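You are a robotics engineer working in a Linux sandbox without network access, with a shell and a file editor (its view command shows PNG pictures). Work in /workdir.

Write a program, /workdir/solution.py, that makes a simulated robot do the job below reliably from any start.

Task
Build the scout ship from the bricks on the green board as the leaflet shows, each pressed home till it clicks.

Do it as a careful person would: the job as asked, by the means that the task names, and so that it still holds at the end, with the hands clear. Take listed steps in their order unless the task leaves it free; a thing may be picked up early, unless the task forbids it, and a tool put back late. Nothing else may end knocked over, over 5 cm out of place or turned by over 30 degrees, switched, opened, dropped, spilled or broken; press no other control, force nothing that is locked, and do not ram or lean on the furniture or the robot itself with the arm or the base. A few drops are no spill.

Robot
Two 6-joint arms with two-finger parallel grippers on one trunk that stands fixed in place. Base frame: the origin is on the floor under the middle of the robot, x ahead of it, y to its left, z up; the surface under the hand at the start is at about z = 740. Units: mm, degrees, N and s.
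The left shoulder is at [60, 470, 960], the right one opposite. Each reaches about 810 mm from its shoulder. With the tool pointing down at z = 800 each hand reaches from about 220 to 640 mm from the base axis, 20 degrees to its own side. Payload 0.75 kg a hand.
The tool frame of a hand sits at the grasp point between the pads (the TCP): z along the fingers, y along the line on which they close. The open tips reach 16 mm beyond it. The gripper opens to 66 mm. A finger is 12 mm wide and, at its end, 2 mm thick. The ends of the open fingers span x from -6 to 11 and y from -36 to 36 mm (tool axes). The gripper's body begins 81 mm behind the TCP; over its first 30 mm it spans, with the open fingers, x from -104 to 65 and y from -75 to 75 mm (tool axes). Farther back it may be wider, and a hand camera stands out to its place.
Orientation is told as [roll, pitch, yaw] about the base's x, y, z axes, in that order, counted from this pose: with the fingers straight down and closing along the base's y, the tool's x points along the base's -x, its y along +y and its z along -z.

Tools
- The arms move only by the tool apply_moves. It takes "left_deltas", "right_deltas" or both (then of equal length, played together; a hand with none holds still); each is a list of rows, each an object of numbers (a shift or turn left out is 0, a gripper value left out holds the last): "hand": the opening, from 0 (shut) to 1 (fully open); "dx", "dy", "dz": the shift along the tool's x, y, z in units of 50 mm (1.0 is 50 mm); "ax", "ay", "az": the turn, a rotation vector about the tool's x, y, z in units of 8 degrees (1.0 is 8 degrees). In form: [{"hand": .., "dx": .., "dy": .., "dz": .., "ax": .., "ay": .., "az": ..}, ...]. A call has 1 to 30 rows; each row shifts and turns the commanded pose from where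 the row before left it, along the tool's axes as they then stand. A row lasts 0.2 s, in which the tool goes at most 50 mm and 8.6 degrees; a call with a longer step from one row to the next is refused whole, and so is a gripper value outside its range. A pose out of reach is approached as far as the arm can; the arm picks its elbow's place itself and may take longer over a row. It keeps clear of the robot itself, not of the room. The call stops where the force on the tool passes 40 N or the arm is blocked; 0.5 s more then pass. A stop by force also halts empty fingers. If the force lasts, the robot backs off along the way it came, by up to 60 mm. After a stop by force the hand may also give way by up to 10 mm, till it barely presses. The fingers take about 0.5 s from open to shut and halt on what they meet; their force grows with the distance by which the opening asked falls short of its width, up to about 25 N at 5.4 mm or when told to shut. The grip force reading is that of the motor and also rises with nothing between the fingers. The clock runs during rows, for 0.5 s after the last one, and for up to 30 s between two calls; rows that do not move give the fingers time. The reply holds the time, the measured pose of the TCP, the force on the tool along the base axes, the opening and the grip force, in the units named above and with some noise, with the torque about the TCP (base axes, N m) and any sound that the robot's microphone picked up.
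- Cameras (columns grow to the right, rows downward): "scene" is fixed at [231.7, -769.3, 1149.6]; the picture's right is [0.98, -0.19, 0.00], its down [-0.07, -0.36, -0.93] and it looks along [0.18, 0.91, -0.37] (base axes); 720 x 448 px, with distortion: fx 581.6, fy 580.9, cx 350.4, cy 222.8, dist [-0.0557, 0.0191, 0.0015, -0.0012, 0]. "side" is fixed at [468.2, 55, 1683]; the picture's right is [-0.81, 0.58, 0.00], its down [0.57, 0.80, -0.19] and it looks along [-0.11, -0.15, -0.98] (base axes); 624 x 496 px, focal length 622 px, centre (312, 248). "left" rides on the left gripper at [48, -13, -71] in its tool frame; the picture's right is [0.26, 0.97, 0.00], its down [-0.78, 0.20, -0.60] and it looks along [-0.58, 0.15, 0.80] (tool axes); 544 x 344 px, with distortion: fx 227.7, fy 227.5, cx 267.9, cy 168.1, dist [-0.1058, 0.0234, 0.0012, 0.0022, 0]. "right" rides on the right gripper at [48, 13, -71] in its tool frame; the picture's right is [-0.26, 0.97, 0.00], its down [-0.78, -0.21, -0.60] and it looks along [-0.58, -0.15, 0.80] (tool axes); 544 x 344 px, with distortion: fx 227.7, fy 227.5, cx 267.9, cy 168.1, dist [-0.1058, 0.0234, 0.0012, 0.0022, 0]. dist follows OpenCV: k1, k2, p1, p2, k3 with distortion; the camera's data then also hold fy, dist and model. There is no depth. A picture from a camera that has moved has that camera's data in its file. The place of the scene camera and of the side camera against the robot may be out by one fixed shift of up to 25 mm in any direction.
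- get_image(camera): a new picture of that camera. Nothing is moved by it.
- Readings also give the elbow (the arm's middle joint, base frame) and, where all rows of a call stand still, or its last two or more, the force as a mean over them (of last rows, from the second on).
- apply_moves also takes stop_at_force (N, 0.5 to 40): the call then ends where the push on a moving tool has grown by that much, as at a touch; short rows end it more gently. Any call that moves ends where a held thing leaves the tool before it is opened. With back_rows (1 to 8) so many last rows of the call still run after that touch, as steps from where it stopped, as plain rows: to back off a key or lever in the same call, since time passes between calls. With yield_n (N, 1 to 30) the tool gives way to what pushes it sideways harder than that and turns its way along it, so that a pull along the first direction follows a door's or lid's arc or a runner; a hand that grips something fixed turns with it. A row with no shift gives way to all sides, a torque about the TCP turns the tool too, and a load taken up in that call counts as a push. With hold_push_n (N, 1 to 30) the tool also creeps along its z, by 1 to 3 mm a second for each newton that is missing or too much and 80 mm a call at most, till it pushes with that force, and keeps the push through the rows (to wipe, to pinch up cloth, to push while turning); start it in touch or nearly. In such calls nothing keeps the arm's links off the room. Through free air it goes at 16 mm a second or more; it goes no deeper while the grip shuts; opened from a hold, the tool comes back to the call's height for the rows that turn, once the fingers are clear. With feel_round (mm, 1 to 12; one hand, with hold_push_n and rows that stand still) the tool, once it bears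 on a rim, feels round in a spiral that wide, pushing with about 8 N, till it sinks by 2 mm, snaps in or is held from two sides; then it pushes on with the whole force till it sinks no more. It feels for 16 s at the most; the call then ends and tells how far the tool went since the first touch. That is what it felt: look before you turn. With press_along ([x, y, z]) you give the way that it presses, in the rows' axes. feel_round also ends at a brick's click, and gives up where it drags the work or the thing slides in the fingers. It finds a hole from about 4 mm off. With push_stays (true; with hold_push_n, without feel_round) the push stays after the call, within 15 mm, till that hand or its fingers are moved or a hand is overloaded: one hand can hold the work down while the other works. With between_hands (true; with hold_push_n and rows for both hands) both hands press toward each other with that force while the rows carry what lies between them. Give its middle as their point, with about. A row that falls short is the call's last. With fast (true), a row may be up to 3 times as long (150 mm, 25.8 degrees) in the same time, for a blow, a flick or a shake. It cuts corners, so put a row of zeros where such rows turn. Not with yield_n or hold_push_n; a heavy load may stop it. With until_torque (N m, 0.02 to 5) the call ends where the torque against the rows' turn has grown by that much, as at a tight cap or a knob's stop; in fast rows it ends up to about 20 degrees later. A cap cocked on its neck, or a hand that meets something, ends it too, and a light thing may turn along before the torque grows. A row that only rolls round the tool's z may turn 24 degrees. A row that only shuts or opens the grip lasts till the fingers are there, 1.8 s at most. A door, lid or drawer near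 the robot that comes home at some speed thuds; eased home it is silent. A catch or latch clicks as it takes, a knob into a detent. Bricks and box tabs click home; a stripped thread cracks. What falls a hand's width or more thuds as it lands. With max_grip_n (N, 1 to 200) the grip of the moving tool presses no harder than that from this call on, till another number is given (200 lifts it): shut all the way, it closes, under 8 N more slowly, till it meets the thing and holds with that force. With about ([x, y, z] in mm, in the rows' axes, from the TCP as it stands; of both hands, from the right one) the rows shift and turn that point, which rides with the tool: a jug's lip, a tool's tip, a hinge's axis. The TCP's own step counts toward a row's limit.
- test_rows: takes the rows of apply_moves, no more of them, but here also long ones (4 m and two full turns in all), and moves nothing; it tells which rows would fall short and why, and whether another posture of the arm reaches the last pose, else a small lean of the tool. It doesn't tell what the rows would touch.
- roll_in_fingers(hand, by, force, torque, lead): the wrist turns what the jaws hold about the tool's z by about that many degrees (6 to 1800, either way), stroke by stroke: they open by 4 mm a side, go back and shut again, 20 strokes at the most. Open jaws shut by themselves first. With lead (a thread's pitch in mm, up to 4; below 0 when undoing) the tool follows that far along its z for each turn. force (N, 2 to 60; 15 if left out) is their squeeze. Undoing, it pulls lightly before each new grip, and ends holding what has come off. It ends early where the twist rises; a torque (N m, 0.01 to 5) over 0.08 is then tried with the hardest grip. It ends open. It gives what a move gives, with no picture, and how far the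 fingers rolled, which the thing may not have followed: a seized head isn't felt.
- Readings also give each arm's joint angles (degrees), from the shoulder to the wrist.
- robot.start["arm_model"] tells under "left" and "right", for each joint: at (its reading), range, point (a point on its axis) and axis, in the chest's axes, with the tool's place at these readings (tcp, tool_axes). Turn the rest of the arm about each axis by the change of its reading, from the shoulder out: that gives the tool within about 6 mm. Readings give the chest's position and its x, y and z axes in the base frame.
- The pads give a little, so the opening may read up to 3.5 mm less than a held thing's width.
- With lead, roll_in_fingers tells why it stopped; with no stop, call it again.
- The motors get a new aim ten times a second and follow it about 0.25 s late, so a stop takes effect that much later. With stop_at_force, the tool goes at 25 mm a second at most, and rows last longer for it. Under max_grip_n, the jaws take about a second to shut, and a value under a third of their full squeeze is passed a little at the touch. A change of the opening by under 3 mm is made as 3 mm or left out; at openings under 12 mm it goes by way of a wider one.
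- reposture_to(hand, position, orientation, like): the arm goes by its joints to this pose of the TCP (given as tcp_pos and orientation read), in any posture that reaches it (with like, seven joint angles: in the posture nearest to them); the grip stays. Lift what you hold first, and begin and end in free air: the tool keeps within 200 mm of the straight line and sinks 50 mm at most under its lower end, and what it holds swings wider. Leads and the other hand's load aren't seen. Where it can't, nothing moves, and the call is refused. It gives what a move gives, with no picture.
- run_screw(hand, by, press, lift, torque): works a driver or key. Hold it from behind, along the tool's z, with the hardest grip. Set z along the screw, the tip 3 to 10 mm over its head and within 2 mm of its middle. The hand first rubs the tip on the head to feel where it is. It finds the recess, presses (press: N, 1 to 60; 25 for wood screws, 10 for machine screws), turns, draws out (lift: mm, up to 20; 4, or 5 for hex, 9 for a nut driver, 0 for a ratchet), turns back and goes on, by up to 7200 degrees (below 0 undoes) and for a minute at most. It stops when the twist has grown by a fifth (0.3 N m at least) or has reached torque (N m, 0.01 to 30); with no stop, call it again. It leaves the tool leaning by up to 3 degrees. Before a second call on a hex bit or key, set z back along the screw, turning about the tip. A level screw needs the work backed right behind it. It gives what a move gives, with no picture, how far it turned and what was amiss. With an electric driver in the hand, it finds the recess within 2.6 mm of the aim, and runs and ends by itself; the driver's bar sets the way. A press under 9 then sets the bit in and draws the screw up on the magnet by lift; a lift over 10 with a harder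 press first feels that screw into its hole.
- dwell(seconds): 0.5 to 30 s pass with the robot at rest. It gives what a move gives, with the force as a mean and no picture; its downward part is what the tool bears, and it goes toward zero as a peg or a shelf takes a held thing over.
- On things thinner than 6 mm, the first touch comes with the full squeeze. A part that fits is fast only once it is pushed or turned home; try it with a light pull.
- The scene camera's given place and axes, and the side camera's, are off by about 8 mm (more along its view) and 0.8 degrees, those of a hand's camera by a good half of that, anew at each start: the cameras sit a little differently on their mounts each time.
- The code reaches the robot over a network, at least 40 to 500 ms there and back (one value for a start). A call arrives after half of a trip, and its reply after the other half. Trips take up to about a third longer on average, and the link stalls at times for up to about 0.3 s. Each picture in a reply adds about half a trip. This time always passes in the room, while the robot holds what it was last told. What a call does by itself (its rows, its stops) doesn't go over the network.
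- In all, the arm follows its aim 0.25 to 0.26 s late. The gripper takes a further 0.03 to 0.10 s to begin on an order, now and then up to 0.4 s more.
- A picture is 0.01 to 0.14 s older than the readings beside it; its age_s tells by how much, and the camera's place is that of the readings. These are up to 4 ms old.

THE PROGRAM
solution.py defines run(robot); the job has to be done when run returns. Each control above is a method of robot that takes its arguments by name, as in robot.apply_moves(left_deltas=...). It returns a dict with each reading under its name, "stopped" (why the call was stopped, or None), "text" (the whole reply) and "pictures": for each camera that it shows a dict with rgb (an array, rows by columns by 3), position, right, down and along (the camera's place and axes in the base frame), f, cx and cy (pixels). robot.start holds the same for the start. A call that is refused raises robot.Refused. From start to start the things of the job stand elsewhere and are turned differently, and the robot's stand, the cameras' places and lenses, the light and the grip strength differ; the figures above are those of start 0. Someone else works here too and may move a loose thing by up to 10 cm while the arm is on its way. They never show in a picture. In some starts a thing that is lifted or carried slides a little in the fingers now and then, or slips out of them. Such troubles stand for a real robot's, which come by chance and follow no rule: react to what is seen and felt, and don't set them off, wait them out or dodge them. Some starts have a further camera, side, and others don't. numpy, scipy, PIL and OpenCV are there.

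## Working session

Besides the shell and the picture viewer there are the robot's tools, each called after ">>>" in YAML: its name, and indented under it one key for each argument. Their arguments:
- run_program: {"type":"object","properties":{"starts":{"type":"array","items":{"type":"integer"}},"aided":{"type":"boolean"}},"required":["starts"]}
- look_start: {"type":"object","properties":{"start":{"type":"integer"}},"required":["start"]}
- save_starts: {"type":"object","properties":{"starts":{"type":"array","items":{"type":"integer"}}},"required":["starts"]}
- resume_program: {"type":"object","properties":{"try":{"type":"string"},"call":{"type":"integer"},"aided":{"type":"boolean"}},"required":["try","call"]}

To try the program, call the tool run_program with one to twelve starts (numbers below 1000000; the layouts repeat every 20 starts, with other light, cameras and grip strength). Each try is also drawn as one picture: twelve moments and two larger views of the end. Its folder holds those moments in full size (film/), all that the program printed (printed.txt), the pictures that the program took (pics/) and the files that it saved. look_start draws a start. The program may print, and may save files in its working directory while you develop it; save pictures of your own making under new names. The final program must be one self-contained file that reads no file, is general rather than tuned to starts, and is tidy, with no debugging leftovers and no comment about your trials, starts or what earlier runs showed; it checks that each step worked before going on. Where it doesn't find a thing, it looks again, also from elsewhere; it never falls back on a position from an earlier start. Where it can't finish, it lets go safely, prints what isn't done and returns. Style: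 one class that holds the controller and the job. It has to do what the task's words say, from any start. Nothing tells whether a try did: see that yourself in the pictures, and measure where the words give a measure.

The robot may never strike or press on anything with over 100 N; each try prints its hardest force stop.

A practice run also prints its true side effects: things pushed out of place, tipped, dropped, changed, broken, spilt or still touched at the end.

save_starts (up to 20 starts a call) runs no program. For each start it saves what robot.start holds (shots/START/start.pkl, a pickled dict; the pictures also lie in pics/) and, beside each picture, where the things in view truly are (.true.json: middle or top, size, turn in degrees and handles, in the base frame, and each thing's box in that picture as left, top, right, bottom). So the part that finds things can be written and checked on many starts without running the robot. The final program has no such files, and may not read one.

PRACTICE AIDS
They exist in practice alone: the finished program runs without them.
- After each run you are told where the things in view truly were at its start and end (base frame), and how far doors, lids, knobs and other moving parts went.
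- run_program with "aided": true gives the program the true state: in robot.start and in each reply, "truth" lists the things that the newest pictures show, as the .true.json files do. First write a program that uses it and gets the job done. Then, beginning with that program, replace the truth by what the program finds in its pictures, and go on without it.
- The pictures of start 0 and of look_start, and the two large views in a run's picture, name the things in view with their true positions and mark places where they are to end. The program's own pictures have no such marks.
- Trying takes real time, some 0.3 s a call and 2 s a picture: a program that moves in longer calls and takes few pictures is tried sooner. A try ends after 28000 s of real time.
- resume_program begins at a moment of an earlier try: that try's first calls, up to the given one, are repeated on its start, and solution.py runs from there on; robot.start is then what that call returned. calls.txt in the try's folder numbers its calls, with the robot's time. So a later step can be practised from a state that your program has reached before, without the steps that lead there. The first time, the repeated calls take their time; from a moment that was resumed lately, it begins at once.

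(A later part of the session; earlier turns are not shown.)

```bash
cd /workdir; sed -n 1,560p src/f_job.py
```

```text
# ---------------------------------------------------------------- the job

# The leaflet's steps: colour, kind, place on the plate, layer and the way the brick faces.
STEPS = [("white", "2x4", -16, 0, 0, 0), ("yellow", "2x2", 8, 0, 0, 0), ("orange", "slope", 24, 0, 0, 0),
         ("blue", "slope", -16, 16, 0, 90), ("blue", "slope", -16, -16, 0, -90), ("white", "2x3", -20, 0, 1, 0),
         ("black", "slope", 0, 0, 1, 0), ("red", "slope", -24, 0, 2, 0)]
PARKED = {"left": frame(DOWN, (300, 400, 1000)), "right": frame(DOWN, (300, -400, 1000))}
# For each joint: how far it trails its aim by friction and by weight (degrees), and its stiffness (N m a radian).
FRICTION = np.array([.15, .9, .25, .15, .25, .15])
SAG = np.array([0, 1.25, .3, 0, .05, 0])
STIFFNESS = np.array([50., 300, 250, 115, 115, 60])
# Places round a seat at which to feel for the studs, and the push for a brick that covers so many studs.
SEEKING = ((0, 0), (.7, .6), (-.7, -.6), (0, 0), (-.8, .7), (.8, -.7), (0, 0), (1.4, 0), (-1.4, 0))
SEEKING_BACKED = ((-.6, 0), (-.8, .7), (-.8, -.7), (-.6, 0), (-1.6, 0), (.5, 0), (-.3, 0), (-.8, -1.3), (-.8, 1.3))
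PRESSING = {4: 30, 6: 35, 8: 39}
# How far off to look for an edge (pixels), in each round of fitting a picture.
COARSE, FINE = (25, 16, 10, 6, 4, 3, 2, 2), (9, 6, 4, 3, 2, 2)
# The odds, in square mm of outline, from which the pictures leave no doubt about a brick's kind.
SURE = 80


def make_part(number):
    """A step of the leaflet; its brick is backed if it lies against an earlier one of its layer."""
    colour, kind, x, y, layer, heading = STEPS[number]
    shape, backed = SHAPES[kind], any(earlier[4] == layer for earlier in STEPS[:number])
    return Record(colour=colour, shape=shape, seat=frame(about_z(heading), (x, y, layer * HEIGHT)), backed=backed,
                  studs=2 * round(shape.half[0] / 4), places=cycle(SEEKING_BACKED if backed else SEEKING),
                  attempts=0, misses=0)


class ShipBuilder:
    """Moves the arms, keeps track of what lies where, and builds. A step that goes amiss raises RuntimeError."""

    def __init__(self, robot):
        self.robot, self.now = robot, robot.start
        self.troubles = (RuntimeError, ValueError, robot.Refused)
        self.belief = new_belief()
        self.aim = {hand: self.joints(hand) for hand in HANDS}
        self.sag = {hand: SAG.copy() for hand in HANDS}
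        self.mat, self.views_taken = {}, dict.fromkeys(HANDS, 0)
        self.loose, self.built, self.held = [], [], None
        self.active, self.last_seen, self.missing = HANDS[0], None, None
        self.clicks, self.adrift, self.plate_lost = 0, False, False

    # ------------------------------------------------------------ readings

    def hear(self, reply):
        self.now = {**self.now, **reply}
        self.clicks += any(line.startswith("heard") and "click" in line for line in reply["text"].splitlines())

    def joints(self, hand):
        roll, pitch, yaw = self.now[hand + "_orientation"]
        return backward(hand, frame(about_z(yaw) @ about_y(pitch) @ about_x(roll) @ DOWN, self.now[hand + "_tcp_pos"]))

    def tool(self, hand):
        return tool_pose(self.belief.mean, hand, self.joints(hand))

    def opening(self, hand):
        return self.now[hand + "_grip_width"]

    def reach(self, hand, pose):
        return joints_for(self.belief.mean, hand, pose)

    def slab(self, name):
        return slab_pose(self.belief.mean, name)

    def on_plate(self, point):
        return box_distance(carry(inverse(self.slab("plate")), point), PLATE_HALF) < 3

    def on_table(self, point):
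        """Whether a point is on the part of the table that lies between the robot's stand and the leaflet."""
        place = carry(inverse(self.slab("board")), point)
        return point[0] > STAND_FRONT and abs(place[0]) < 380 and place[1] < BOARD_HALF[1] + 15

    def room(self, but=None):
        """What the hands have to keep clear of: the board, and boxes round the plate and all bricks but one."""
        boxes = [brick_box(part.shape, self.slab("plate") @ part.seat) for part in self.built]
        if "plate" in self.belief.known:
            boxes.append(Record(pose=self.slab("plate"), half=np.r_[PLATE_HALF, STUD_HEIGHT], rounding=0.))
        for brick in self.loose:
            if brick is not but and brick.pose is not None:
                boxes.append(brick_box(brick.shape, brick.pose))
            elif brick is not but:
                boxes.append(Record(pose=shifted(*brick.centre), half=np.array([1., 1., 0.]) * (
                    9 if brick.colour == "white" else 3), rounding=10.))
        return Record(board=self.slab("board") if "board" in self.belief.known else None, boxes=boxes)

    # ------------------------------------------------------------ motion

    def send(self, hand, aims, grip=None, **options):
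        """Plays these motor aims, one a row."""
        first_aim = [self.aim[hand]]
        poses = [forward(hand, joints) for joints in first_aim + in_steps(hand, first_aim + aims, 49, 8.5)]
        rows = [dict(zip(("dx", "dy", "dz", "ax", "ay", "az"), (step_between(a, b) / np.repeat([50, 8], 3)).tolist()))
                for a, b in zip(poses, poses[1:])]
        if grip is not None:
            rows[0]["hand"] = min(grip / FULL_OPENING, 1.)
        for first in range(0, len(rows), 30):
            self.hear(self.robot.apply_moves(**{hand + "_deltas": rows[first:first + 30]}, **options))
            if self.now["stopped"]:
                self.aim[hand], self.adrift = self.joints(hand), True
                return False
        self.aim[hand] = aims[-1]
        return True

    def drive(self, hand, goals, pace=40., grip=None, free=True):
        """Takes the joints through these angles, with each motor's aim leading by its sag and friction."""
        here, aims = self.joints(hand), []
        lag = here - self.aim[hand]
        for joints in in_steps(hand, [here] + goals, pace):
            moving = np.abs(joints - here) > .03
            lag = np.where(moving, self.sag[hand] - FRICTION * np.sign(joints - here), lag)
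            aims.append(joints - lag)
            here = joints
        if not self.send(hand, aims, grip):
            raise RuntimeError(f"the {hand} hand was stopped on its way")
        if free:
            self.sag[hand] += (.4 if pace > 10 else .2) * moving * np.clip(self.joints(hand) - goals[-1], -1, 1)

    def rest(self, hand):
        """Takes the lead off the motors, so that the arm creeps no farther."""
        self.send(hand, [self.joints(hand) - self.sag[hand]])

    def anchor(self, hand):
        """Gives the arm, in free air, an absolute aim that keeps it where it is."""
        aim = self.joints(hand) - self.sag[hand]
        pose = forward(hand, aim)
        yaw, pitch, roll = Rotation.from_matrix(pose[:3, :3] @ DOWN).as_euler("ZYX", degrees=True).tolist()
        self.hear(self.robot.reposture_to(hand=hand, position=pose[:3, 3].tolist(), orientation=[roll, pitch, yaw],
                                          like=self.now[hand + "_joint angles"]))
        self.aim[hand], self.adrift = aim, False

    def raised(self, hand, joints, height):
        """A posture with the tool at least this high, drawn toward the shoulder if need be."""
        pose = forward(hand, joints)
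        rise = max(height - pose[2, 3], 0)
        inward = unit((SHOULDER[hand] - pose[:3, 3]) * [1, 1, 0])
        options = [backward(hand, shifted(*rise * (UP + share * inward)) @ pose) for share in (0, .3, .6, 1)]
        return next((option for option in options if strain(option) < np.inf), joints)

    def travel(self, hand, goal, grip=None):
        """Takes the hand from one free posture to another, as high as it needs to clear everything."""
        if goal is None:
            raise RuntimeError(f"the {hand} hand can't reach")
        room, here = self.room(), self.joints(hand)
        opening = max(self.opening(hand), grip or 0)

        def leeway(path):
            poses = [tool_pose(self.belief.mean, hand, joints) for joints in path]
            gap = hand_clearance(room, poses, opening)
            if self.held is None or self.held.hand != hand:
                return gap
            load = carry(self.held.pose, self.held.shape.points[::2])
            return min(gap, clearance(room, np.array([carry(pose, load) for pose in poses])).min())

        needed = min(20, leeway([here]) - 1, leeway([goal]) - 1)
        for height in (0, 798, 812, 835, 870, 920, 980):
            stops = [self.raised(hand, here, height), self.raised(hand, goal, height), goal]
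            stops = [b for a, b in zip([here] + stops, stops) if np.abs(b - a).max() > .01] or [goal]
            if leeway(in_steps(hand, [here] + stops, 12)) >= needed:
                return self.drive(hand, stops, grip=grip)
        raise RuntimeError(f"the {hand} hand has no free way")

    def park(self, hand):
        if np.linalg.norm(self.tool(hand)[:3, 3] - PARKED[hand][:3, 3]) > 40:
            self.travel(hand, backward(hand, PARKED[hand]))

    def use(self, hand):
        self.park(HANDS[hand == "left"])
        self.active = hand

    def go(self, hand, pose, pace=15., free=True):
        """A short straight move of the tool."""
        goal = self.reach(hand, pose)
        if goal is None:
            raise RuntimeError(f"the {hand} hand can't reach")
        self.drive(hand, [goal], pace, free=free)

    def back_off(self, hand):
        self.go(hand, self.tool(hand) @ shifted(z=-24), 8, not self.adrift)
        if self.adrift:
            self.anchor(hand)

    def settle(self, hand, pose, within, tries):
        """Moves the tool to a pose till it is there within so many mm sideways and a few in height."""
        for _ in range(tries):
            miss = carry(self.tool(hand), PAD) - carry(pose, PAD)
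            if np.hypot(*miss[:2]) < within and abs(miss[2]) < 2.5:
                return
            self.go(hand, pose, 5)

    def bend_for(self, hand, force):
        """How far the motors' aims have to lead for the fingertips to push with this force."""
        postures = self.joints(hand) + .01 * np.vstack([np.zeros(6), np.eye(6)])
        tips = np.array([carry(forward(hand, joints), PAD) for joints in postures])
        levers = (tips[1:] - tips[0]) / np.radians(.01) / 1000
        return np.degrees(levers @ force / STIFFNESS)

    def set_fingers(self, hand, width, **options):
        self.hear(self.robot.apply_moves(**{hand + "_deltas": [{"hand": min(width / FULL_OPENING, 1.)}]}, **options))

    # ------------------------------------------------------------ looking

    def picture(self, hand):
        self.hear(self.robot.get_image(camera=hand))
        return make_view(self.now["pictures"][hand], hand, self.joints(hand), self.opening(hand))

    def prepare(self, view):
        balance(view, self.mat[view.hand])
        view.hidden = view.fingers = finger_mask(view, self.belief.mount[view.hand])
        return view

    def mount(self, hand):
        return self.belief.mount[hand] @ moved(self.belief.mean[PART[hand]][9:15])

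    def look(self, hand, nudged=False):
        return self.digest(self.prepare(self.picture(hand)), nudged)

    def digest(self, view, nudged=False):
        """Corrects by a picture where the hand, the board, the loose bricks and the plate, maybe nudged, are."""
        belief, hand = self.belief, view.hand
        self.views_taken[hand] += 1
        age(belief, view)
        view.handful = view.fingers.copy()
        if self.held is not None and self.held.hand == hand:
            cover(view.handful, view, carry(inverse(self.mount(hand)) @ self.held.pose, self.held.shape.hull), 5)
        self.place_view(view)
        unmoved = belief.mean[PART["plate"]].copy()
        if nudged:
            belief.mean[PART["plate"]] += plate_shift(belief, view, self.built)
            belief.spread[PART["plate"], PART["plate"]] += np.eye(3)
            self.place_view(view)
        names = [name for name in ("board", "plate") if name in belief.known]
        while names:
            before = belief.mean, belief.spread
            view.fits = absorb(belief, view, names, COARSE if self.views_taken[hand] < 5 else FINE, self.built)
            worst = min(names, key=lambda name: (view.fits[name].hits + 4) / (view.fits[name].free + 4))
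            if view.fits[worst].hits + 4 > .45 * view.fits[worst].free:
                break
            belief.mean, belief.spread = before
            self.plate_lost |= worst == "plate" and view.fits[worst].free > 60
            names.remove(worst)
        view.fitting = [name for name in names if view.fits[name].hits > max(30, .6 * view.fits[name].free)]
        if nudged and "plate" not in view.fitting:
            belief.mean[PART["plate"]] = unmoved
        self.place_view(view)
        if "plate" in belief.known:
            map_ground(view, self.slab("board"), self.slab("plate"))
            self.note_bricks(view)
        return view

    def masked(self, view, parts):
        """Where the fingers, the held brick and these parts of the ship cover a picture."""
        mask = view.handful.copy()
        for part in parts:
            points = carry(inverse(view.pose) @ self.seat(part), part.shape.hull)
            if points[:, 2].min() > 20:
                cover(mask, view, points, 4)
        return mask

    def place_view(self, view):
        view.pose = camera_pose(self.belief, view)
        view.hidden = self.masked(view, self.built)

    def list_brick(self, colour, centre, distance, count, shape=None):
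        """Lists a loose brick that was seen from so far away, so many times."""
        self.loose.append(Record(colour=colour, centre=centre, distance=distance, count=count, shape=shape, pose=None,
                                 kinds=KINDS[colour] if shape is None else [shape.kind], odds=0, seen_by=set()))
        return self.loose[-1]

    def strike(self, brick):
        self.loose = [other for other in self.loose if other is not brick]

    def doubt_bricks(self):
        """Makes every loose brick due for a new inspection."""
        for brick in self.loose:
            brick.seen_by = set()

    def note_bricks(self, view):
        """Adds the bricks that a picture shows to the list, and strikes those that have gone."""
        shown = []
        for colour in KINDS:
            for centre in colour_blobs(view, colour):
                distance = np.linalg.norm(centre - view.pose[:3, 3])
                if distance > 400 or not self.on_table(centre):
                    continue
                if colour in COLOURLESS and colour != self.missing and self.on_plate(centre):
                    continue
                near = [brick for brick in self.loose if brick.colour == colour and not any(brick is b for b in shown)
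                        and np.linalg.norm((brick.centre - centre)[:2]) < 8 + max(distance, brick.distance) / 20]
                brick = min(near, key=lambda b: np.linalg.norm(b.centre - centre), default=None)
< truncated lines 292-300 >
...n_plain_view(view, brick.centre, max(.9 * brick.distance, 200)):
                return False
            return (any(b.colour == brick.colour and np.linalg.norm(b.centre - brick.centre) < 30 for b in shown)
                    or blob_pixel(make_sighting(view, brick.colour, brick.centre, 12)) is None)

        self.loose = [brick for brick in self.loose if not gone(brick)]

    def viewpoint(self, hand, target, height, unlike=(), ahead=(25, 0, 55, 90)):
        """A posture near the present one that shows a point from this height, from another side than these views."""
        room, here, options = self.room(), self.joints(hand), []
        outward = unit((target - SHOULDER[hand]) * [1, 1, 0])
        for heading, (rank, offset), lean in product(range(0, 360, 15), enumerate(ahead), (0, 15, 30)):
            axes = turn(lean * np.cross(outward, UP)) @ about_z(heading) @ DOWN
            pose = frame(axes, target - axes @ [-offset, 0, height])
            joints = self.reach(hand, pose)
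            cost = strain(joints)
            if cost < np.inf:
                eye = (pose @ MOUNT[hand])[:3, 3]
                apart = min((angle_between(eye - target, view.pose[:3, 3] - target) for view in unlike), default=90)
                cost += 10 * rank + lean + .08 * np.abs(joints - here).max() + 4 * max(42 - apart, 0)
                options.append((cost, joints, pose))
        for _, joints, pose in sorted(options, key=lambda option: option[0]):
            if hand_clearance(room, [pose], FULL_OPENING) > 12:
                return joints
        raise RuntimeError(f"the {hand} hand has no place to look from")

    def look_at(self, hand, target, height, unlike=(), nudged=False):
        self.use(hand)
        self.travel(hand, self.viewpoint(hand, target, height, unlike), None if self.held else FULL_OPENING)
        return self.look(hand, nudged)

    @staticmethod
    def nearer_hand(point):
        return HANDS[int(point[1] < 0)]

    def locate_board(self):
        """Finds the cameras' mounts and the board from high above, looking from elsewhere till all is found."""
        views = []
        for x, y in ((280, 130), (330, 260), (370, 40), (250, 20)):
            for hand, side in zip(HANDS, (1, -1)):
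                self.use(hand)
                self.travel(hand, backward(hand, frame(DOWN, (x, side * y, 1030))), FULL_OPENING)
                view = self.picture(hand)
                mat, share = mat_colour(view.rgb)
                balance(view, mat)
                mount = fit_mount(view) if share > .03 else None
                if mount is not None:
                    self.mat[hand], self.belief.mount[hand] = mat, mount
                    views.append(self.prepare(view))
            if len(self.mat) == len(HANDS):
                score, place = find_board(self.belief, views)
                set_slab(self.belief, "board", place, (15, 15, 4))
                if score > .65 and any(["board" in self.digest(view).fitting for view in views]):
                    return
        raise RuntimeError("the green board wasn't found")

    def locate_plate(self):
        """Finds the plate on the board, anew if it has been moved, and turned the way that its ship shows."""
        former = self.belief.mean[PART["plate"]][2]
        for x, y in ((0, -40), (-110, -20), (110, -20), (0, 30), (0, -110)):
            self.belief.known.discard("plate")
            target, views = carry(self.slab("board"), np.array([x, y, 0])), []
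            for _ in range(2):
                views.append(self.look_at(self.nearer_hand(target), target, 150, views))
            score, (x, y, heading) = find_plate(self.belief, views)
            if score < .35:
                continue
            for half_turns in np.round((former - heading) / 180) + np.arange(2 if self.built else 1):
                set_slab(self.belief, "plate", (x, y, heading + 180 * half_turns), (8, 8, 5))
                view = self.look_at(self.active, self.slab("plate")[:3, 3], 90, nudged=True)
                if "plate" in view.fitting and (not self.built or self.showing(view, self.built) > .5):
                    self.plate_lost = False
                    return
        raise RuntimeError("the plate wasn't found")

    def get_bearings(self):
        """Finds the board and the plate, and learns how the arms stray from their readings."""
        for hand in HANDS:
            self.anchor(hand)
        self.locate_board()
        self.locate_plate()
        self.last_seen = self.slab("plate")[:3, 3]
        for hand in (self.active, HANDS[self.active == "left"]):
            views = []
            for _ in range(3):
                views.append(self.look_at(hand, self.slab("plate")[:3, 3], 90, views))

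    def showing(self, view, parts):
        """The share of these parts' visible tops and slopes that has the right colour in a picture."""
        plate, shares = inverse(view.pose) @ self.slab("plate"), []
        for part in parts:
            points = carry(part.seat, part.shape.skin)
            pixels = project(view, carry(plate, points))[None]
            free = unblocked(points, inverse(plate)[:3, 3], self.built) & (sample(view.handful, pixels, 1)[0] < .1)
            shares += list(sample(evidence(view, part.colour, 0), pixels)[0][free] > 0)
        return np.mean(shares) if len(shares) > 5 else 0

    def survey(self, height=150):
        for x in (-220, 0, 200):
            target = carry(self.slab("board"), np.array([x, -50, 0]))
            target[0] = max(target[0], 280)
            self.look_at(self.nearer_hand(target), target, height)

    def top(self, part):
        return self.seat(part)[2, 3] + HEIGHT + STUD_HEIGHT

    def bears(self, part, point):
        """Whether a brick with its middle at this point may be lying on this part of the ship."""
        return point[2] > self.top(part) and box_distance(carry(inverse(self.seat(part)), point), part.shape.half) < 5

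    def sighting(self, view, colour, centre, radius):
        """A picture made ready for fitting a brick; of a ship that bears it, only what may mislead is masked."""
        if any(self.bears(part, centre) for part in self.built):
            misleading = [part for part in self.built if not self.bears(part, centre)
                          and (part.colour == colour or self.top(part) > centre[2])]
            view = Record(**{**vars(view), "hidden": self.masked(view, misleading)})
        return make_sighting(view, colour, centre, radius)

    def fit(self, brick, views):
        """Sets a loose brick's kind and pose from close pictures; returns by how much these beat the next best.

        The brick's odds tell by how much its kind beats any other that it might be.
        """
        used = [part.shape.kind for part in self.built if part.colour == brick.colour]
        shapes = [SHAPES[kind] for kind in [kind for kind in brick.kinds if kind not in used] or brick.kinds]
        radius = max(SHAPES[kind].radius for kind in KINDS[brick.colour])
        sightings = [self.sighting(view, brick.colour, brick.centre, radius + 8) for view in views]
        centre = crossing(sightings, brick.centre[2])
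        if centre is None or not self.on_table(centre):
            return None
        sightings = [self.sighting(view, brick.colour, centre, radius + 10) for view in views]
        sightings = [sighting for sighting in sightings if sighting.free.sum() > 500]
        rim = box_distance(carry(inverse(self.slab("board")), centre), BOARD_HALF)
        levels = [level for level, near in ((TABLE_TOP, rim > -2), (BOARD_TOP, rim < 6),
                                            (LEVEL["plate"] + STUD_HEIGHT, self.on_plate(centre))) if near]
        levels = list({self.top(part) for part in self.built if self.bears(part, centre)}) or levels
        may_lean = -8 < rim < radius + 4 or box_clearance(self.room(brick), centre) < radius + 4
        fits = [fit for shape in shapes for fit in fit_brick(shape, sightings, centre, levels, may_lean)]
        best = max(fits, key=lambda fit: fit.score)
        areas = colour_areas(best, sightings)
        if best.score < (90 if brick.colour == "white" else 37) or max(areas.values()) > 2.5 * areas[brick.colour]:
            return None
        brick.shape, brick.pose, brick.flat, brick.centre = best.shape, best.pose, best.flat, carry(best.pose, MIDDLE)
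        brick.odds = best.score - max((fit.score for fit in fits if fit.shape is not best.shape), default=-np.inf)
        brick.distance = 150
        return best.score - max((fit.score for fit in fits if fit.shape is not best.shape
                                 or turn_between(best.shape, best.pose, fit.pose) > 20), default=0)

    def inspect(self, brick, hand):
        """Looks at a brick from several sides till its pose is plain; False if no brick is there."""
        views = []
        while len(views) < 4:
            views.append(self.look_at(hand, brick.centre, 50, views))
            if not any(brick is other for other in self.loose):
                return False
            if len(views) > 1:
                lead = self.fit(brick, views)
                if lead is None or lead > 18:
                    break
        if lead is None:
            self.strike(brick)
            return False
        brick.seen_by.add(hand)
        self.loose = [other for other in self.loose
                      if other is brick or np.linalg.norm(other.centre - brick.centre) > 10]
        for other in self.loose:
            if other is not brick and other.pose is None and np.linalg.norm(other.centre - brick.centre) < 50:
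                self.fit(other, views)
        return True

    def search(self, colour):
        """Looks for a colour over the board and the table round it, from where a brick was last seen outward,
        and then on the ship. It pauses after each place, and goes over all three times, ever more closely."""
        board, around, self.missing = self.slab("board"), self.last_seen, colour
        targets = [carry(board, np.array([x, y, 0.])) for x in range(-260, 261, 130) for y in (-140, -45, 50)]
        targets = [np.maximum(target, [270, -np.inf, 0]) for target in [around] + targets]
        targets.sort(key=lambda target: np.linalg.norm(target - around))
        for height, count in ((110, 1), (110, 2), (80, 2)):
            for target in targets:
                views = []
                for _ in range(2 if target is targets[0] else count):
                    views.append(self.look_at(self.nearer_hand(target), target, height, views))
                yield target
            for part in reversed(self.built):
                yield self.list_brick(colour, carry(self.seat(part), MIDDLE + (HEIGHT + STUD_HEIGHT) * UP), 150, 1)
            self.tip_off(around)
            self.doubt_bricks()

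    def find(self, part):
        """A closely inspected loose brick for this part of the ship; in doubt about its kind, the likelier of two."""
        seat, search = self.seat(part)[:3, 3], self.search(part.colour)

        def odds(brick):
            return brick.odds if brick.shape is part.shape else -brick.odds

        for _ in range(80):
            bricks = [brick for brick in self.loose if brick.colour == part.colour]
            likely = [brick for brick in bricks if not brick.seen_by or odds(brick) > SURE]
            if likely:
                brick = min(likely, key=lambda b: np.linalg.norm(b.centre - seat) + 400 / b.count
                            + (0 if b.shape is part.shape else 300 if b.shape is None else 800))
                self.last_seen = brick.centre
                hand = min(HANDS, key=lambda h: max(np.linalg.norm((brick.centre - SHOULDER[h])[:2]) - 590, 0) * 10
                           + np.linalg.norm(seat - SHOULDER[h]))
                if (brick.seen_by or self.inspect(brick, hand)) and odds(brick) > SURE:
                    brick.kinds = [part.shape.kind]
                    return brick
            elif len(bricks) > 1 and max(map(odds, bricks)) > -SURE:
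                brick = max(bricks, key=odds)
                brick.kinds, brick.seen_by = [part.shape.kind], set()
            elif next(search, None) is None:
                break
        raise LookupError(f"no {part.colour} brick of the right kind was found")

    # ------------------------------------------------------------ planning

    def effort(self, hand, pose):
        """The strain of working at a pose and of coming to it from above and along the fingers."""
        return max(strain(self.reach(hand, p)) for p in (pose, shifted(z=30) @ pose, pose @ shifted(z=-30)))

    def picking(self, hand, room, pose, grip):
        """The cost of taking a brick that lies at this pose, and the opening to come in with."""
        cost = self.effort(hand, pose @ grip.pose)
        if cost == np.inf:
            return cost, None
        way = [pose @ grip.pose @ shifted(z=-back) for back in (0, 5, 11, 19, 30)]
        return min((cost + 14 - spare + crowding(hand_clearance(room, way, grip.width + spare)), grip.width + spare)
                   for spare in (14, 10, 6))

    def seat_grips(self, part, room):
        """The better grips, by either hand, for bringing a brick to its seat; the choice widens with each attempt."""
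        grips = []
        for hand, grip in product(HANDS, upright_grips(part.shape)):
            pose = self.seat(part) @ grip.pose
            cost = grip.cost + self.effort(hand, pose)
            if cost < np.inf:
                gap = min(hand_clearance(room, [pose], grip.width + spare) for spare in (2, 9))
                grips.append(Record(**{**vars(grip), "hand": hand, "cost": cost + crowding(gap + .5)}))
        limit = min((grip.cost for grip in grips), default=0) + 9.5 + 4 * max(part.attempts - 3, 0)
        return [grip for grip in grips if grip.cost < limit]

    def building_grip(self, shape, pose, grips, room, seen_by=HANDS):
        """The best of these grips for a brick that stands upright at this pose, or None."""
        best = None
        for grip, angle in product(sorted(grips, key=lambda grip: grip.cost), shape.alike):
            cost = grip.cost + 10 * (grip.hand not in seen_by)
            if best is None or cost < best.cost:
                turned = pose @ frame(about_z(angle))
                more, opening = self.picking(grip.hand, room, turned, grip)
                if cost + more < (np.inf if best is None else best.cost):
                    best = Record(**{**vars(grip), "cost": cost + more, "opening": opening, "brick_pose": turned})
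        return best

    def set_down_plan(self, hand, shape, in_hand, origin, grips, room):
        """Where and how to put a brick down so that it is nearer to being built in with these grips, or None."""
        spots, gaps = free_spots(room)

        def span(side):
            return np.linalg.norm((spots - SHOULDER[side])[:, :2], axis=1)

        builder = min(grips, key=lambda grip: grip.cost).hand if grips else hand
```

```bash
cd /workdir; sed -n 560,1089p src/f_job.py
```

```text
        builder = min(grips, key=lambda grip: grip.cost).hand if grips else hand
        costs = (.05 * np.linalg.norm(spots - origin, axis=1) + 1.5 * np.maximum(42 - gaps, 0)
                 + (20 if shape.kind in KINDS["white"] else 8) * (spots[:, 2] < BOARD_TOP)
                 + sum(.3 * np.maximum(np.abs(span(side) - 470) - 70, 0) for side in (hand, builder)))
        chosen = []
        for index in np.argsort(costs):
            if len(chosen) < 6 and all(np.linalg.norm(spots[index] - spots[other]) > 30 for other in chosen):
                chosen.append(index)
        options, roll = [], self.joints(hand)[5]
        for release, index, heading in product(releases(shape, in_hand)[:6], chosen, range(0, 360, 20)):
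            place = frame(about_z(heading), spots[index])
            joints = self.reach(hand, place @ release.tool)
            cost = release.cost + costs[index] + strain(joints)
            if cost < np.inf:
                askew = abs(place[:3, 0] @ unit((spots[index] - SHOULDER[hand]) * [1, 1, 0]))
                options.append(Record(tool=place @ release.tool, rest=place @ release.rest, upright=release.upright,
                                      cost=cost + .01 * abs(joints[5] - roll) + 30 * askew * (not release.upright)))
        best = None
        for option in sorted(options, key=lambda option: option.cost)[:120]:
            if best is not None and option.cost > best.cost - 5:
                break
            way = [option.tool @ shifted(z=-back) for back in (0, 10, 20, 30)]
            option.cost += self.effort(hand, option.tool) + crowding(hand_clearance(room, way, FULL_OPENING / 2) + 2)
            if option.upright and option.cost < np.inf:
                onward = self.building_grip(shape, option.rest, grips, room)
                option.cost += 100 if onward is None else .3 * onward.cost
            if option.cost < (np.inf if best is None else best.cost):
                best = option
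        return best

    def righting_grip(self, brick, grips, room, rolls):
        """The best grip for putting a brick down again, upright and in reach of these grips, or None."""
        options = []
        for grip in any_grips(brick.shape, brick.pose, rolls):
            in_hand, ways = squared(inverse(grip.pose), grip.closing), None
            for hand in HANDS:
                cost, opening = self.picking(hand, room, brick.pose, grip)
                if cost < np.inf and (ways := ways or releases(brick.shape, in_hand)):
                    cost += grip.cost + 10 * (hand not in brick.seen_by)
                    options.append((cost + ways[0].cost, in_hand, Record(
                        **{**vars(grip), "cost": cost}, hand=hand, opening=opening, brick_pose=brick.pose)))
        best = None
        for least, in_hand, grip in sorted(options, key=lambda option: option[0])[:8]:
            if best is None or least < best.cost - 30:
                plan = self.set_down_plan(grip.hand, brick.shape, in_hand, brick.centre, grips, room)
                grip.cost += np.inf if plan is None else plan.cost
                if grip.cost < (np.inf if best is None else best.cost):
                    best = grip
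        return best

    # ------------------------------------------------------------ handling a brick

    def take(self, brick, grip):
        """Grips a brick and lifts it; returns False if it sticks to the plate."""
        hand, pose = grip.hand, grip.brick_pose
        self.use(hand)
        self.travel(hand, self.reach(hand, pose @ grip.pose @ shifted(z=-30)), grip.opening)
        self.go(hand, pose @ grip.pose @ shifted(z=-17), 7)
        sighting = self.sighting(self.look(hand), brick.colour, brick.centre, brick.shape.radius + 10)
        prior = (resting(brick.shape, pose, carry(pose, brick.shape.hull)[:, 2].min()) if brick.flat
                 else (pose, np.diag(np.repeat([1., 1.], 3) ** -2.)))
        pose = refine(brick.shape, [sighting], pose, prior)
        brick.seen_by = set()
        if likeness(brick.shape, sighting, inverse(sighting.camera) @ pose) < -40:
            brick.pose = None
            raise RuntimeError(f"the {brick.colour} brick isn't where it was")
        self.close_on(brick, pose, grip)
        return self.lift()

    def close_on(self, brick, pose, grip):
        """Shuts the fingers on a brick that lies at this pose, once they are at the right depth."""
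        hand, goal, short = grip.hand, pose @ grip.pose, 1.3
        self.settle(hand, goal @ shifted(z=-12), 1.2, 3)
        for retries in range(4, -1, -1):
            self.go(hand, goal @ shifted(z=-short - 3.5), 4)
            self.go(hand, goal @ shifted(z=-short), 3)
            for gripping in (False, True):
                if gripping:
                    self.rest(hand)
                    self.set_fingers(hand, 0, max_grip_n=4)
                miss = carry(inverse(goal) @ self.tool(hand), PAD) - PAD
                amiss = retries and not (-1.8 < miss[2] < 1.2 and np.hypot(*miss[:2]) < 2.5 + gripping)
                if amiss:
                    break
            if not amiss:
                break
            if gripping:
                self.set_fingers(hand, grip.opening)
            short += .6 * np.clip(miss[2], -2.5, 2.5)
        in_hand = inverse(self.tool(hand)) @ pose
        self.set_fingers(hand, 0, max_grip_n=200)
        if abs(self.opening(hand) + .8 - grip.width) > 1.3:
            self.set_fingers(hand, grip.opening)
            raise RuntimeError(f"the fingers didn't close squarely on the {brick.colour} brick")
        self.strike(brick)
        self.held = Record(hand=hand, colour=brick.colour, shape=brick.shape, width=grip.width,
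                           pose=squared(in_hand, grip.closing))
        self.held.expected = self.held.pose

    def lift(self):
        """Lifts the gripped brick; if the plate comes along, it lowers both again and returns False."""
        hand = self.held.hand
        start = self.tool(hand)
        self.go(hand, shifted(z=30) @ start, 10)
        view = self.look(hand)
        self.check_grip(view)
        if "plate" in view.fitting or not self.on_plate(carry(start @ self.held.pose, MIDDLE)):
            return True
        self.loose = [brick for brick in self.loose if brick.count > 1]
        for height, pace in ((10, 6), (3, 3), (0, 2)):
            self.go(hand, shifted(z=height) @ start, pace, False)
        return False

    def check_grip(self, view):
        """Measures how the brick sits between the fingers."""
        held = self.held
        if self.opening(held.hand) < held.width - 4:
            raise RuntimeError(f"the {held.colour} brick slipped out of the fingers")
        held.pose = fit_held(held.shape, view, self.mount(held.hand), held.expected)

    def let_go(self):
        """Opens the fingers, rocks them free if studs block them, and draws back; returns the loose brick."""
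        held, hand = self.held, self.held.hand
        pose = self.tool(hand) @ held.pose
        self.held, self.last_seen = None, carry(pose, MIDDLE)
        brick = self.list_brick(held.colour, self.last_seen, 150, 5, held.shape)
        self.set_fingers(hand, held.width + 9)
        pads = self.tool(hand) @ shifted(*PAD)
        for rock in (7, -7) * 5:
            if self.opening(hand) < held.width + 3:
                self.go(hand, shifted(z=5) @ pads @ frame(about_y(rock)) @ shifted(*-PAD), 3, False)
        self.back_off(hand)
        return brick

    def set_down(self, part):
        """Puts the held brick on a free spot, as upright as it can."""
        held, hand = self.held, self.held.hand
        self.use(hand)
        for _ in range(3):
            room, origin = self.room(), self.tool(hand)[:3, 3]
            plan = self.set_down_plan(hand, held.shape, held.pose, origin, self.seat_grips(part, room), room)
            if plan is None:
                raise RuntimeError(f"there is no place to put the {held.colour} brick")
            before = held.pose
            self.travel(hand, self.reach(hand, shifted(z=30) @ plan.tool))
            self.check_grip(self.look(hand))
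            still_free = box_clearance(self.room(), carry(plan.rest, MIDDLE)) > 20
            if still_free and turn_between(held.shape, before, held.pose) < 8:
                break
        foot = [carry(plan.tool @ pose, held.shape.hull)[:, 2].min() for pose in (before, held.pose)]
        for height, pace in ((12, 8), (4, 4), (0, 3)):
            self.go(hand, shifted(z=height + max(foot[0] - foot[1], 0)) @ plan.tool, pace, height > 0)
        self.let_go()

    # ------------------------------------------------------------ building

    def seat(self, part):
        return self.slab("plate") @ part.seat

    def look_at_ship(self, hand):
        view = self.look(hand, True)
        if "plate" not in view.fitting:
            self.plate_lost = True
            raise RuntimeError("the plate isn't where it was")
        return view

    def way_in(self, part):
        """The shift that takes the plate's middle and this part's seat well inside the board's rim."""
        board, ways = self.slab("board"), []
        for pose, margin in ((self.slab("plate"), 42), (self.seat(part), 30)):
            place = carry(inverse(board), pose[:3, 3])[:2]
            ways.append(board[:3, :2] @ (np.clip(place, margin - BOARD_HALF, BOARD_HALF - margin) - place))
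        return max(ways, key=np.linalg.norm)

    def check_plate(self, part):
        """Looks where the plate lies, and makes sure that the board bears it under a push on this part's seat."""
        view = self.look_at_ship(self.held.hand)
        if np.linalg.norm(self.way_in(part)) > 23:
            raise RuntimeError("the plate has got too near the board's rim")
        return view

    def over_seat(self, part, x, y, z):
        """The tool's pose that holds the brick so far from its seat."""
        return self.seat(part) @ shifted(x, y, z) @ inverse(self.held.pose)

    def off_seat(self, part):
        return (inverse(self.seat(part)) @ self.tool(self.held.hand) @ self.held.pose)[:3, 3]

    def tips_over_studs(self, part, tool):
        """How far the fingertips of a tool at this pose are above the studs round a seat."""
        return carry(inverse(self.seat(part)) @ tool, finger_points(0, 1, (0,)))[:, 2].min() - STUD_HEIGHT

    def hover(self, part):
        """Brings the held brick over its seat, a little short of the neighbour behind it."""
        hand, aside = self.held.hand, 2.5 * part.backed
        for height in (30, 14):
            goal = self.over_seat(part, aside, 0, height)
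            home = self.over_seat(part, 0, 0, 0)
            if (self.effort(hand, home) == np.inf or hand_clearance(self.room(), [home], self.held.width + 2) < -1.5
                    or self.tips_over_studs(part, home) < .8):
                raise RuntimeError(f"the {part.colour} brick can't be built in as it sits in the fingers")
            if height == 30:
                self.travel(hand, self.reach(hand, goal))
            else:
                self.go(hand, goal, 6)
            self.check_grip(self.check_plate(part))
        self.settle(hand, self.over_seat(part, aside, 0, 6), 1.5, 3)
        if self.off_seat(part)[2] > 9.5:
            raise RuntimeError(f"something is in the {part.colour} brick's way")

    def land(self, part):
        """Lowers the held brick onto the studs, and learns from the touch how deep it sits in the fingers."""
        held, hand = self.held, self.held.hand
        for depth in (.7, 2.7, 4.7):
            self.go(hand, self.over_seat(part, 1.5 * part.backed, 0, -depth), 2, False)
            if self.off_seat(part)[2] > 1.5 - depth and self.now[hand + "_contact_force"][2] > 3:
                break
        sight = unit(carry(held.pose, MIDDLE) - self.mount(hand)[:3, 3])
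        slip = np.clip((STUD_HEIGHT - self.off_seat(part)[2]) / (self.tool(hand)[2, :3] @ sight), -4, 4)
        held.pose = shifted(*slip * sight * [1, 0, 1]) @ held.pose

    def slide(self, part, place, lead):
        """Slides the held brick over the studs to a place near its seat, by a push that grows till it moves."""
        hand = self.held.hand
        outward = unit((self.tool(hand)[:3, 3] - SHOULDER[hand]) * [1, 1, 0])
        axes, force = np.array([outward, np.cross(UP, outward)]), np.zeros(2)
        aim = self.reach(hand, self.over_seat(part, *place, STUD_HEIGHT)) + lead
        for _ in range(15):
            miss = axes @ self.seat(part)[:3, :2] @ (place - self.off_seat(part)[:2])
            if not .45 < np.linalg.norm(miss) < 6 or self.off_seat(part)[2] < .9:
                break
            force = np.where(force * miss < 0, .3 * force, force) + [.9, .4] * miss / max(np.linalg.norm(miss), .6)
            if np.abs(force / [9, 3.2]).max() > 1 or not self.send(hand, [aim + self.bend_for(hand, force @ axes)]):
                break
        return aim

    def bear(self, hand, aim, forces):
        """Bears straight down from this aim with these forces in turn; False if the arm gave up under the load."""
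        loaded = self.now[hand + "_contact_force"][2] > 30
        if not self.send(hand, [aim + self.bend_for(hand, -force * UP) for force in forces]):
            return False
        if loaded and self.now[hand + "_contact_force"][2] < 15:
            self.aim[hand], self.adrift = self.joints(hand), True
            return False
        return True

    def push(self, hand, aim, most, room):
        """Bears down harder and harder, and eases off.

        It ends at a click, at so many N, or when the fingertips have used up their room; returns how far they sank.
        """
        clicks, level, force = self.clicks, carry(self.tool(hand), PAD)[2], 10
        for _ in range(11):
            if not self.bear(hand, aim, (.9 * force, force, force)):
                return np.inf
            sunk, load = level - carry(self.tool(hand), PAD)[2], self.now[hand + "_contact_force"][2]
            if self.clicks > clicks or load > most - 1.5 or sunk > room:
                break
            force += min(most - load, 7 if load < 17 else 4 if load < 35 else 20)
        if load > 33 and not self.bear(hand, aim, (force - 6,)):
            return np.inf
        self.send(hand, [aim + self.bend_for(hand, -.4 * force * UP), aim])
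        return sunk

    def seek(self, part):
        """Feels for the studs with the held brick, pressing at a few places, till it clicks or sinks."""
        hand, clicks = self.held.hand, self.clicks
        self.land(part)
        lead = (self.aim[hand] - self.reach(hand, self.over_seat(part, *self.off_seat(part)[:2], STUD_HEIGHT))
                + self.bend_for(hand, max(self.now[hand + "_contact_force"][2] - 6, 0) * UP))
        for place in islice(part.places, 3):
            for _ in range(3):
                aim = self.slide(part, np.array(place), lead)
                if np.linalg.norm(self.off_seat(part)[:2]) < 2.5:
                    break
                self.check_plate(part)
            if np.linalg.norm(self.off_seat(part)[:2]) > 3:
                raise RuntimeError(f"the {part.colour} brick doesn't get over its seat")
            room = min(self.tips_over_studs(part, self.tool(hand)) - 1, 3.2)
            if self.push(hand, aim, PRESSING[part.studs], room) > min(room, 2) or self.clicks > clicks:
                return
            self.check_plate(part)

    def spot(self, part, grip):
        """Looks between the opened fingers at a brick that was let go on its seat; returns its shift and turn."""
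        if self.opening(grip.hand) < grip.width + 6:
            self.set_fingers(grip.hand, grip.width + 9)
        view = self.look_at_ship(grip.hand)
        offset, angle = seat_offset(view, self.slab("plate"), part, self.built)
        if self.showing(view, [Record(**{**vars(part), "seat": part.seat @ frame(about_z(angle), offset)})]) < .2:
            raise RuntimeError("it has come off its seat")
        return offset, angle

    def press(self, part, grip, firmly):
        """Presses on the studs of a brick that was let go on its seat, here and there, till it clicks.

        One that lies aside or stands high isn't in line with the studs below, and is spared unless pressed firmly.
        The longest brick is spared sooner, as a push on its end may upset it.
        """
        hand, clicks = grip.hand, self.clicks
        for opening, pose in pressings(part.shape, grip.pose[:3, :3]):
            offset, angle = self.spot(part, grip)
            if angle or np.linalg.norm(offset) > (3.5 if firmly else 1.8):
                return
            self.set_fingers(hand, opening)
            self.go(hand, self.seat(part) @ shifted(z=7) @ pose, 5)
            self.settle(hand, self.seat(part) @ shifted(z=5) @ pose, 1., 3)
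            self.go(hand, self.seat(part) @ pose, 2, False)
            self.push(hand, self.aim[hand], PRESSING[part.studs] + (14 if firmly else 6), 3.5)
            height = (carry(self.tool(hand), PAD) - carry(self.seat(part) @ pose, PAD))[2]
            self.back_off(hand)
            if self.clicks > clicks or (height > (1.2 if part.studs > 6 else 2.2) and not firmly):
                return
            if height < -4:
                raise RuntimeError("it has come off its seat")

    def fasten(self, part, grip, clicks, firmly):
        """Lets go of the brick on its seat and presses it till there is a click more than so many.

        If it stays loose, it is taken up again instead, and False is returned.
        """
        for again in range(4):
            brick = self.let_go()
            if self.clicks == clicks:
                self.press(part, grip, firmly or again > 0)
            if self.clicks > clicks:
                self.strike(brick)
                self.built.append(part)
                return True
            offset, angle = self.spot(part, grip)
            self.close_on(brick, self.seat(part) @ frame(about_z(angle / 2), offset + STUD_HEIGHT * UP), grip)
            if self.lift():
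                return False
        self.let_go()
        raise RuntimeError("it sticks to the plate but doesn't click")

    def build_in(self, part, grip):
        """Clicks the held brick home on its seat and lets go; returns False if it has taken it up again instead."""
        self.hover(part)
        clicks = self.clicks
        try:
            self.seek(part)
        except RuntimeError as trouble:
            print(f"{part.colour} brick: {trouble}")
        return self.fasten(part, grip, clicks, False)

    def check_seated(self, part):
        """Makes sure by a picture that the brick that has clicked sits on its seat."""
        views = [self.look_at_ship(self.active)]
        while self.showing(views[-1], [part]) < .5:
            if len(views) > 3:
                self.built.pop()
                raise RuntimeError("it isn't on its seat")
            views.append(self.look_at(self.active, self.seat(part)[:3, 3], 60, views, True))

    def drag_plate(self, way):
        """Drags the plate this way with the shut fingertips on its studs, and finds it again."""
        plate, room, options = self.slab("plate"), self.room(), []
        along, pulls = unit(way), np.arange(0, np.linalg.norm(way) + 30, 4)
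        for hand, x, y, heading in product(HANDS, range(-32, 33, 8), (-24, 24), range(0, 360, 30)):
            point, axes = carry(plate, np.array([x, y, STUD_HEIGHT])), about_z(heading) @ DOWN
            pose = frame(axes, point - axes @ PAD)
            cost = self.effort(hand, pose) - (point - plate[:3, 3]) @ along
            if cost < np.inf and hand_clearance(room, [shifted(z=4) @ pose], 0) > 3:
                options.append((cost + min(self.effort(hand, shifted(*pulls[-1] * along) @ pose), 200), hand, pose))
        _, hand, pose = min(options, key=lambda option: option[0])
        self.use(hand)
        self.travel(hand, self.reach(hand, shifted(z=25) @ pose), 0)
        self.plate_lost = True
        self.go(hand, shifted(z=6) @ pose, 5)
        for pull in pulls:
            self.go(hand, shifted(*pull * along - 7 * UP) @ pose, 3, False)
            gone = (self.tool(hand) - pose)[:3, 3] * [1, 1, 0]
            if gone @ along > np.linalg.norm(way):
                break
        self.go(hand, shifted(*gone - 4 * UP) @ pose, 5, False)
        self.back_off(hand)
        self.locate_plate()

    def draw_in(self, part):
        """Gets the plate away from the board's rim, over which it might tip."""
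        for _ in range(3):
            if np.linalg.norm(self.way_in(part)) > 16:
                self.drag_plate(self.way_in(part))

    def tipping_plan(self, point):
        """How to take the ship by one of its bricks and tip the plate toward this point on it, or None."""
        plate, room, options = self.slab("plate"), self.room(), []
        outward = unit((point - self.seat(self.built[0])[:3, 3]) * [1, 1, 0])
        for part, hand in product(self.built, HANDS):
            for grip in upright_grips(part.shape):
                pose = self.seat(part) @ grip.pose
                gap = hand_clearance(room, [pose, pose @ shifted(z=-10)], grip.width + 8)
                cost = grip.cost + crowding(gap + .5) + self.effort(hand, pose)
                for tilt, swing in product((60, 48, 36), (0, 25, -25, 50, -50)) if cost < np.inf else ():
                    way = about_z(swing) @ outward
                    tipped = (frame(turn(tilt * np.cross(UP, way)), plate[:3, 3] + (tilt - 10) * way + 58 * UP)
                              @ shifted(*-plate[:3, 3]) @ pose)
                    more = .4 * abs(swing) - tilt + strain(self.reach(hand, tipped))
                    if more < np.inf and hand_clearance(room, [tipped], grip.width) > 8:
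                        options.append(Record(**{**vars(grip), "cost": cost + more}, hand=hand, part=part,
                                              tipped=tipped, opening=grip.width + 8))
        return min(options, key=lambda option: option.cost, default=None)

    def tip_off(self, point):
        """Lifts the plate by its ship, tips it so that a loose brick at this point slides off, and puts it back."""
        plan = self.tipping_plan(point) if self.built and self.on_plate(point) else None
        if plan is None:
            return
        hand, part = plan.hand, plan.part
        self.use(hand)
        self.travel(hand, self.reach(hand, self.seat(part) @ plan.pose @ shifted(z=-26)), plan.opening)
        self.look_at_ship(hand)
        self.loose = [brick for brick in self.loose if not self.on_plate(brick.centre)]
        self.close_on(Record(colour=part.colour, shape=part.shape), self.seat(part), plan)
        start = self.tool(hand)
        try:
            for pose in (shifted(z=58) @ start, plan.tipped, plan.tipped):
                self.go(hand, pose, 4)
        finally:
            for height, pace in ((58, 5), (12, 6), (4, 3), (0, 2)):
                self.go(hand, shifted(z=height) @ start, pace, height > 4)
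            self.strike(self.let_go())
            self.plate_lost = True
        self.locate_plate()

    def fetch(self, part):
        """Takes up a brick for this part; returns the grip if the brick can be built in with it, else None.

        A brick that already sticks to its seat is pressed home instead.
        """
        for _ in range(5):
            brick = self.find(part)
            if self.plate_lost:
                self.locate_plate()
                continue
            room = self.room(brick)
            grips = self.seat_grips(part, room)
            if not grips:
                for other in self.loose:
                    if other is not brick and self.on_plate(other.centre):
                        self.inspect(other, self.nearer_hand(other.centre))
                raise RuntimeError(f"no hand reaches the {part.colour} brick's seat")
            grip = None
            if brick.flat and tilt_of(brick.pose) < 10:
                grip = self.building_grip(part.shape, brick.pose, grips, room, brick.seen_by)
            direct = grip is not None
            for rolls in ((0,), (8, -8, 16, -16)):
                grip = grip or self.righting_grip(brick, grips, room, rolls)
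            if grip is None or part.misses > 1:
                part.misses = 0
                self.tip_off(brick.centre)
                self.strike(brick)
                raise RuntimeError("it can't be gripped where it lies")
            if grip.hand in brick.seen_by:
                part.misses += 1
                if not self.take(brick, grip):
                    if not direct or np.linalg.norm(self.off_seat(part)[:2]) > 4:
                        self.let_go()
                        raise RuntimeError("it sticks to the plate")
                    direct = not self.fasten(part, grip, self.clicks, True)
                part.misses = 0
                return grip if direct else None
            if not self.inspect(brick, grip.hand):
                raise RuntimeError("it isn't where it was")

    def add(self, part):
        """Builds one brick in, starting over wherever something goes amiss."""
        self.missing = None
        self.doubt_bricks()
        while part.attempts < 14:
            part.attempts += 1
            try:
                if self.plate_lost:
                    self.locate_plate()
                if self.held is not None:
                    self.set_down(part)
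                if not any(part is other for other in self.built):
                    self.draw_in(part)
                    grip = self.fetch(part)
                    if grip is None or not any(self.build_in(part, grip) for _ in range(3)):
                        continue
                return self.check_seated(part)
            except self.troubles as trouble:
                print(f"{part.colour} brick: {trouble}")
                self.recover()
        raise RuntimeError(f"the {part.colour} brick could not be built in")

    def recover(self):
        """Gets the working hand clear after a step that went amiss."""
        hand = self.active
        tips = carry(self.tool(hand), PAD)
        self.plate_lost |= self.on_plate(tips) and tips[2] < LEVEL["plate"] + 3 * HEIGHT
        if self.held is not None and self.opening(self.held.hand) < self.held.width - 4:
            self.last_seen = carry(self.tool(self.held.hand), PAD) * [1, 1, 0] + BOARD_TOP * UP
            self.held = None
        joints = self.joints(hand)
        self.send(hand, [joints - self.sag[hand], self.raised(hand, joints, 815) - self.sag[hand]])
        self.anchor(hand)

    def finish(self, part):
        """Puts down what is still held and takes the hands clear."""
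        for _ in range(4):
            try:
                if self.held is not None:
                    self.set_down(part)
                for hand in HANDS:
                    self.park(hand)
                return
            except self.troubles as trouble:
                print(trouble)
                self.recover()

    def build(self):
        """Does the job, or as much of it as can be done, and tells how far it got."""
        parts = [make_part(number) for number in range(len(STEPS))]
        try:
            self.get_bearings()
            self.survey()
            for part in parts:
                self.add(part)
        except Exception as trouble:
            print(trouble)
        self.finish(parts[min(len(self.built), len(parts) - 1)])
        left_out = ", ".join(part.colour for part in parts[len(self.built):])
        print(f"Not done: these bricks are not built in: {left_out}." if left_out else "The scout ship is built.")


def run(robot):
    ShipBuilder(robot).build()
```

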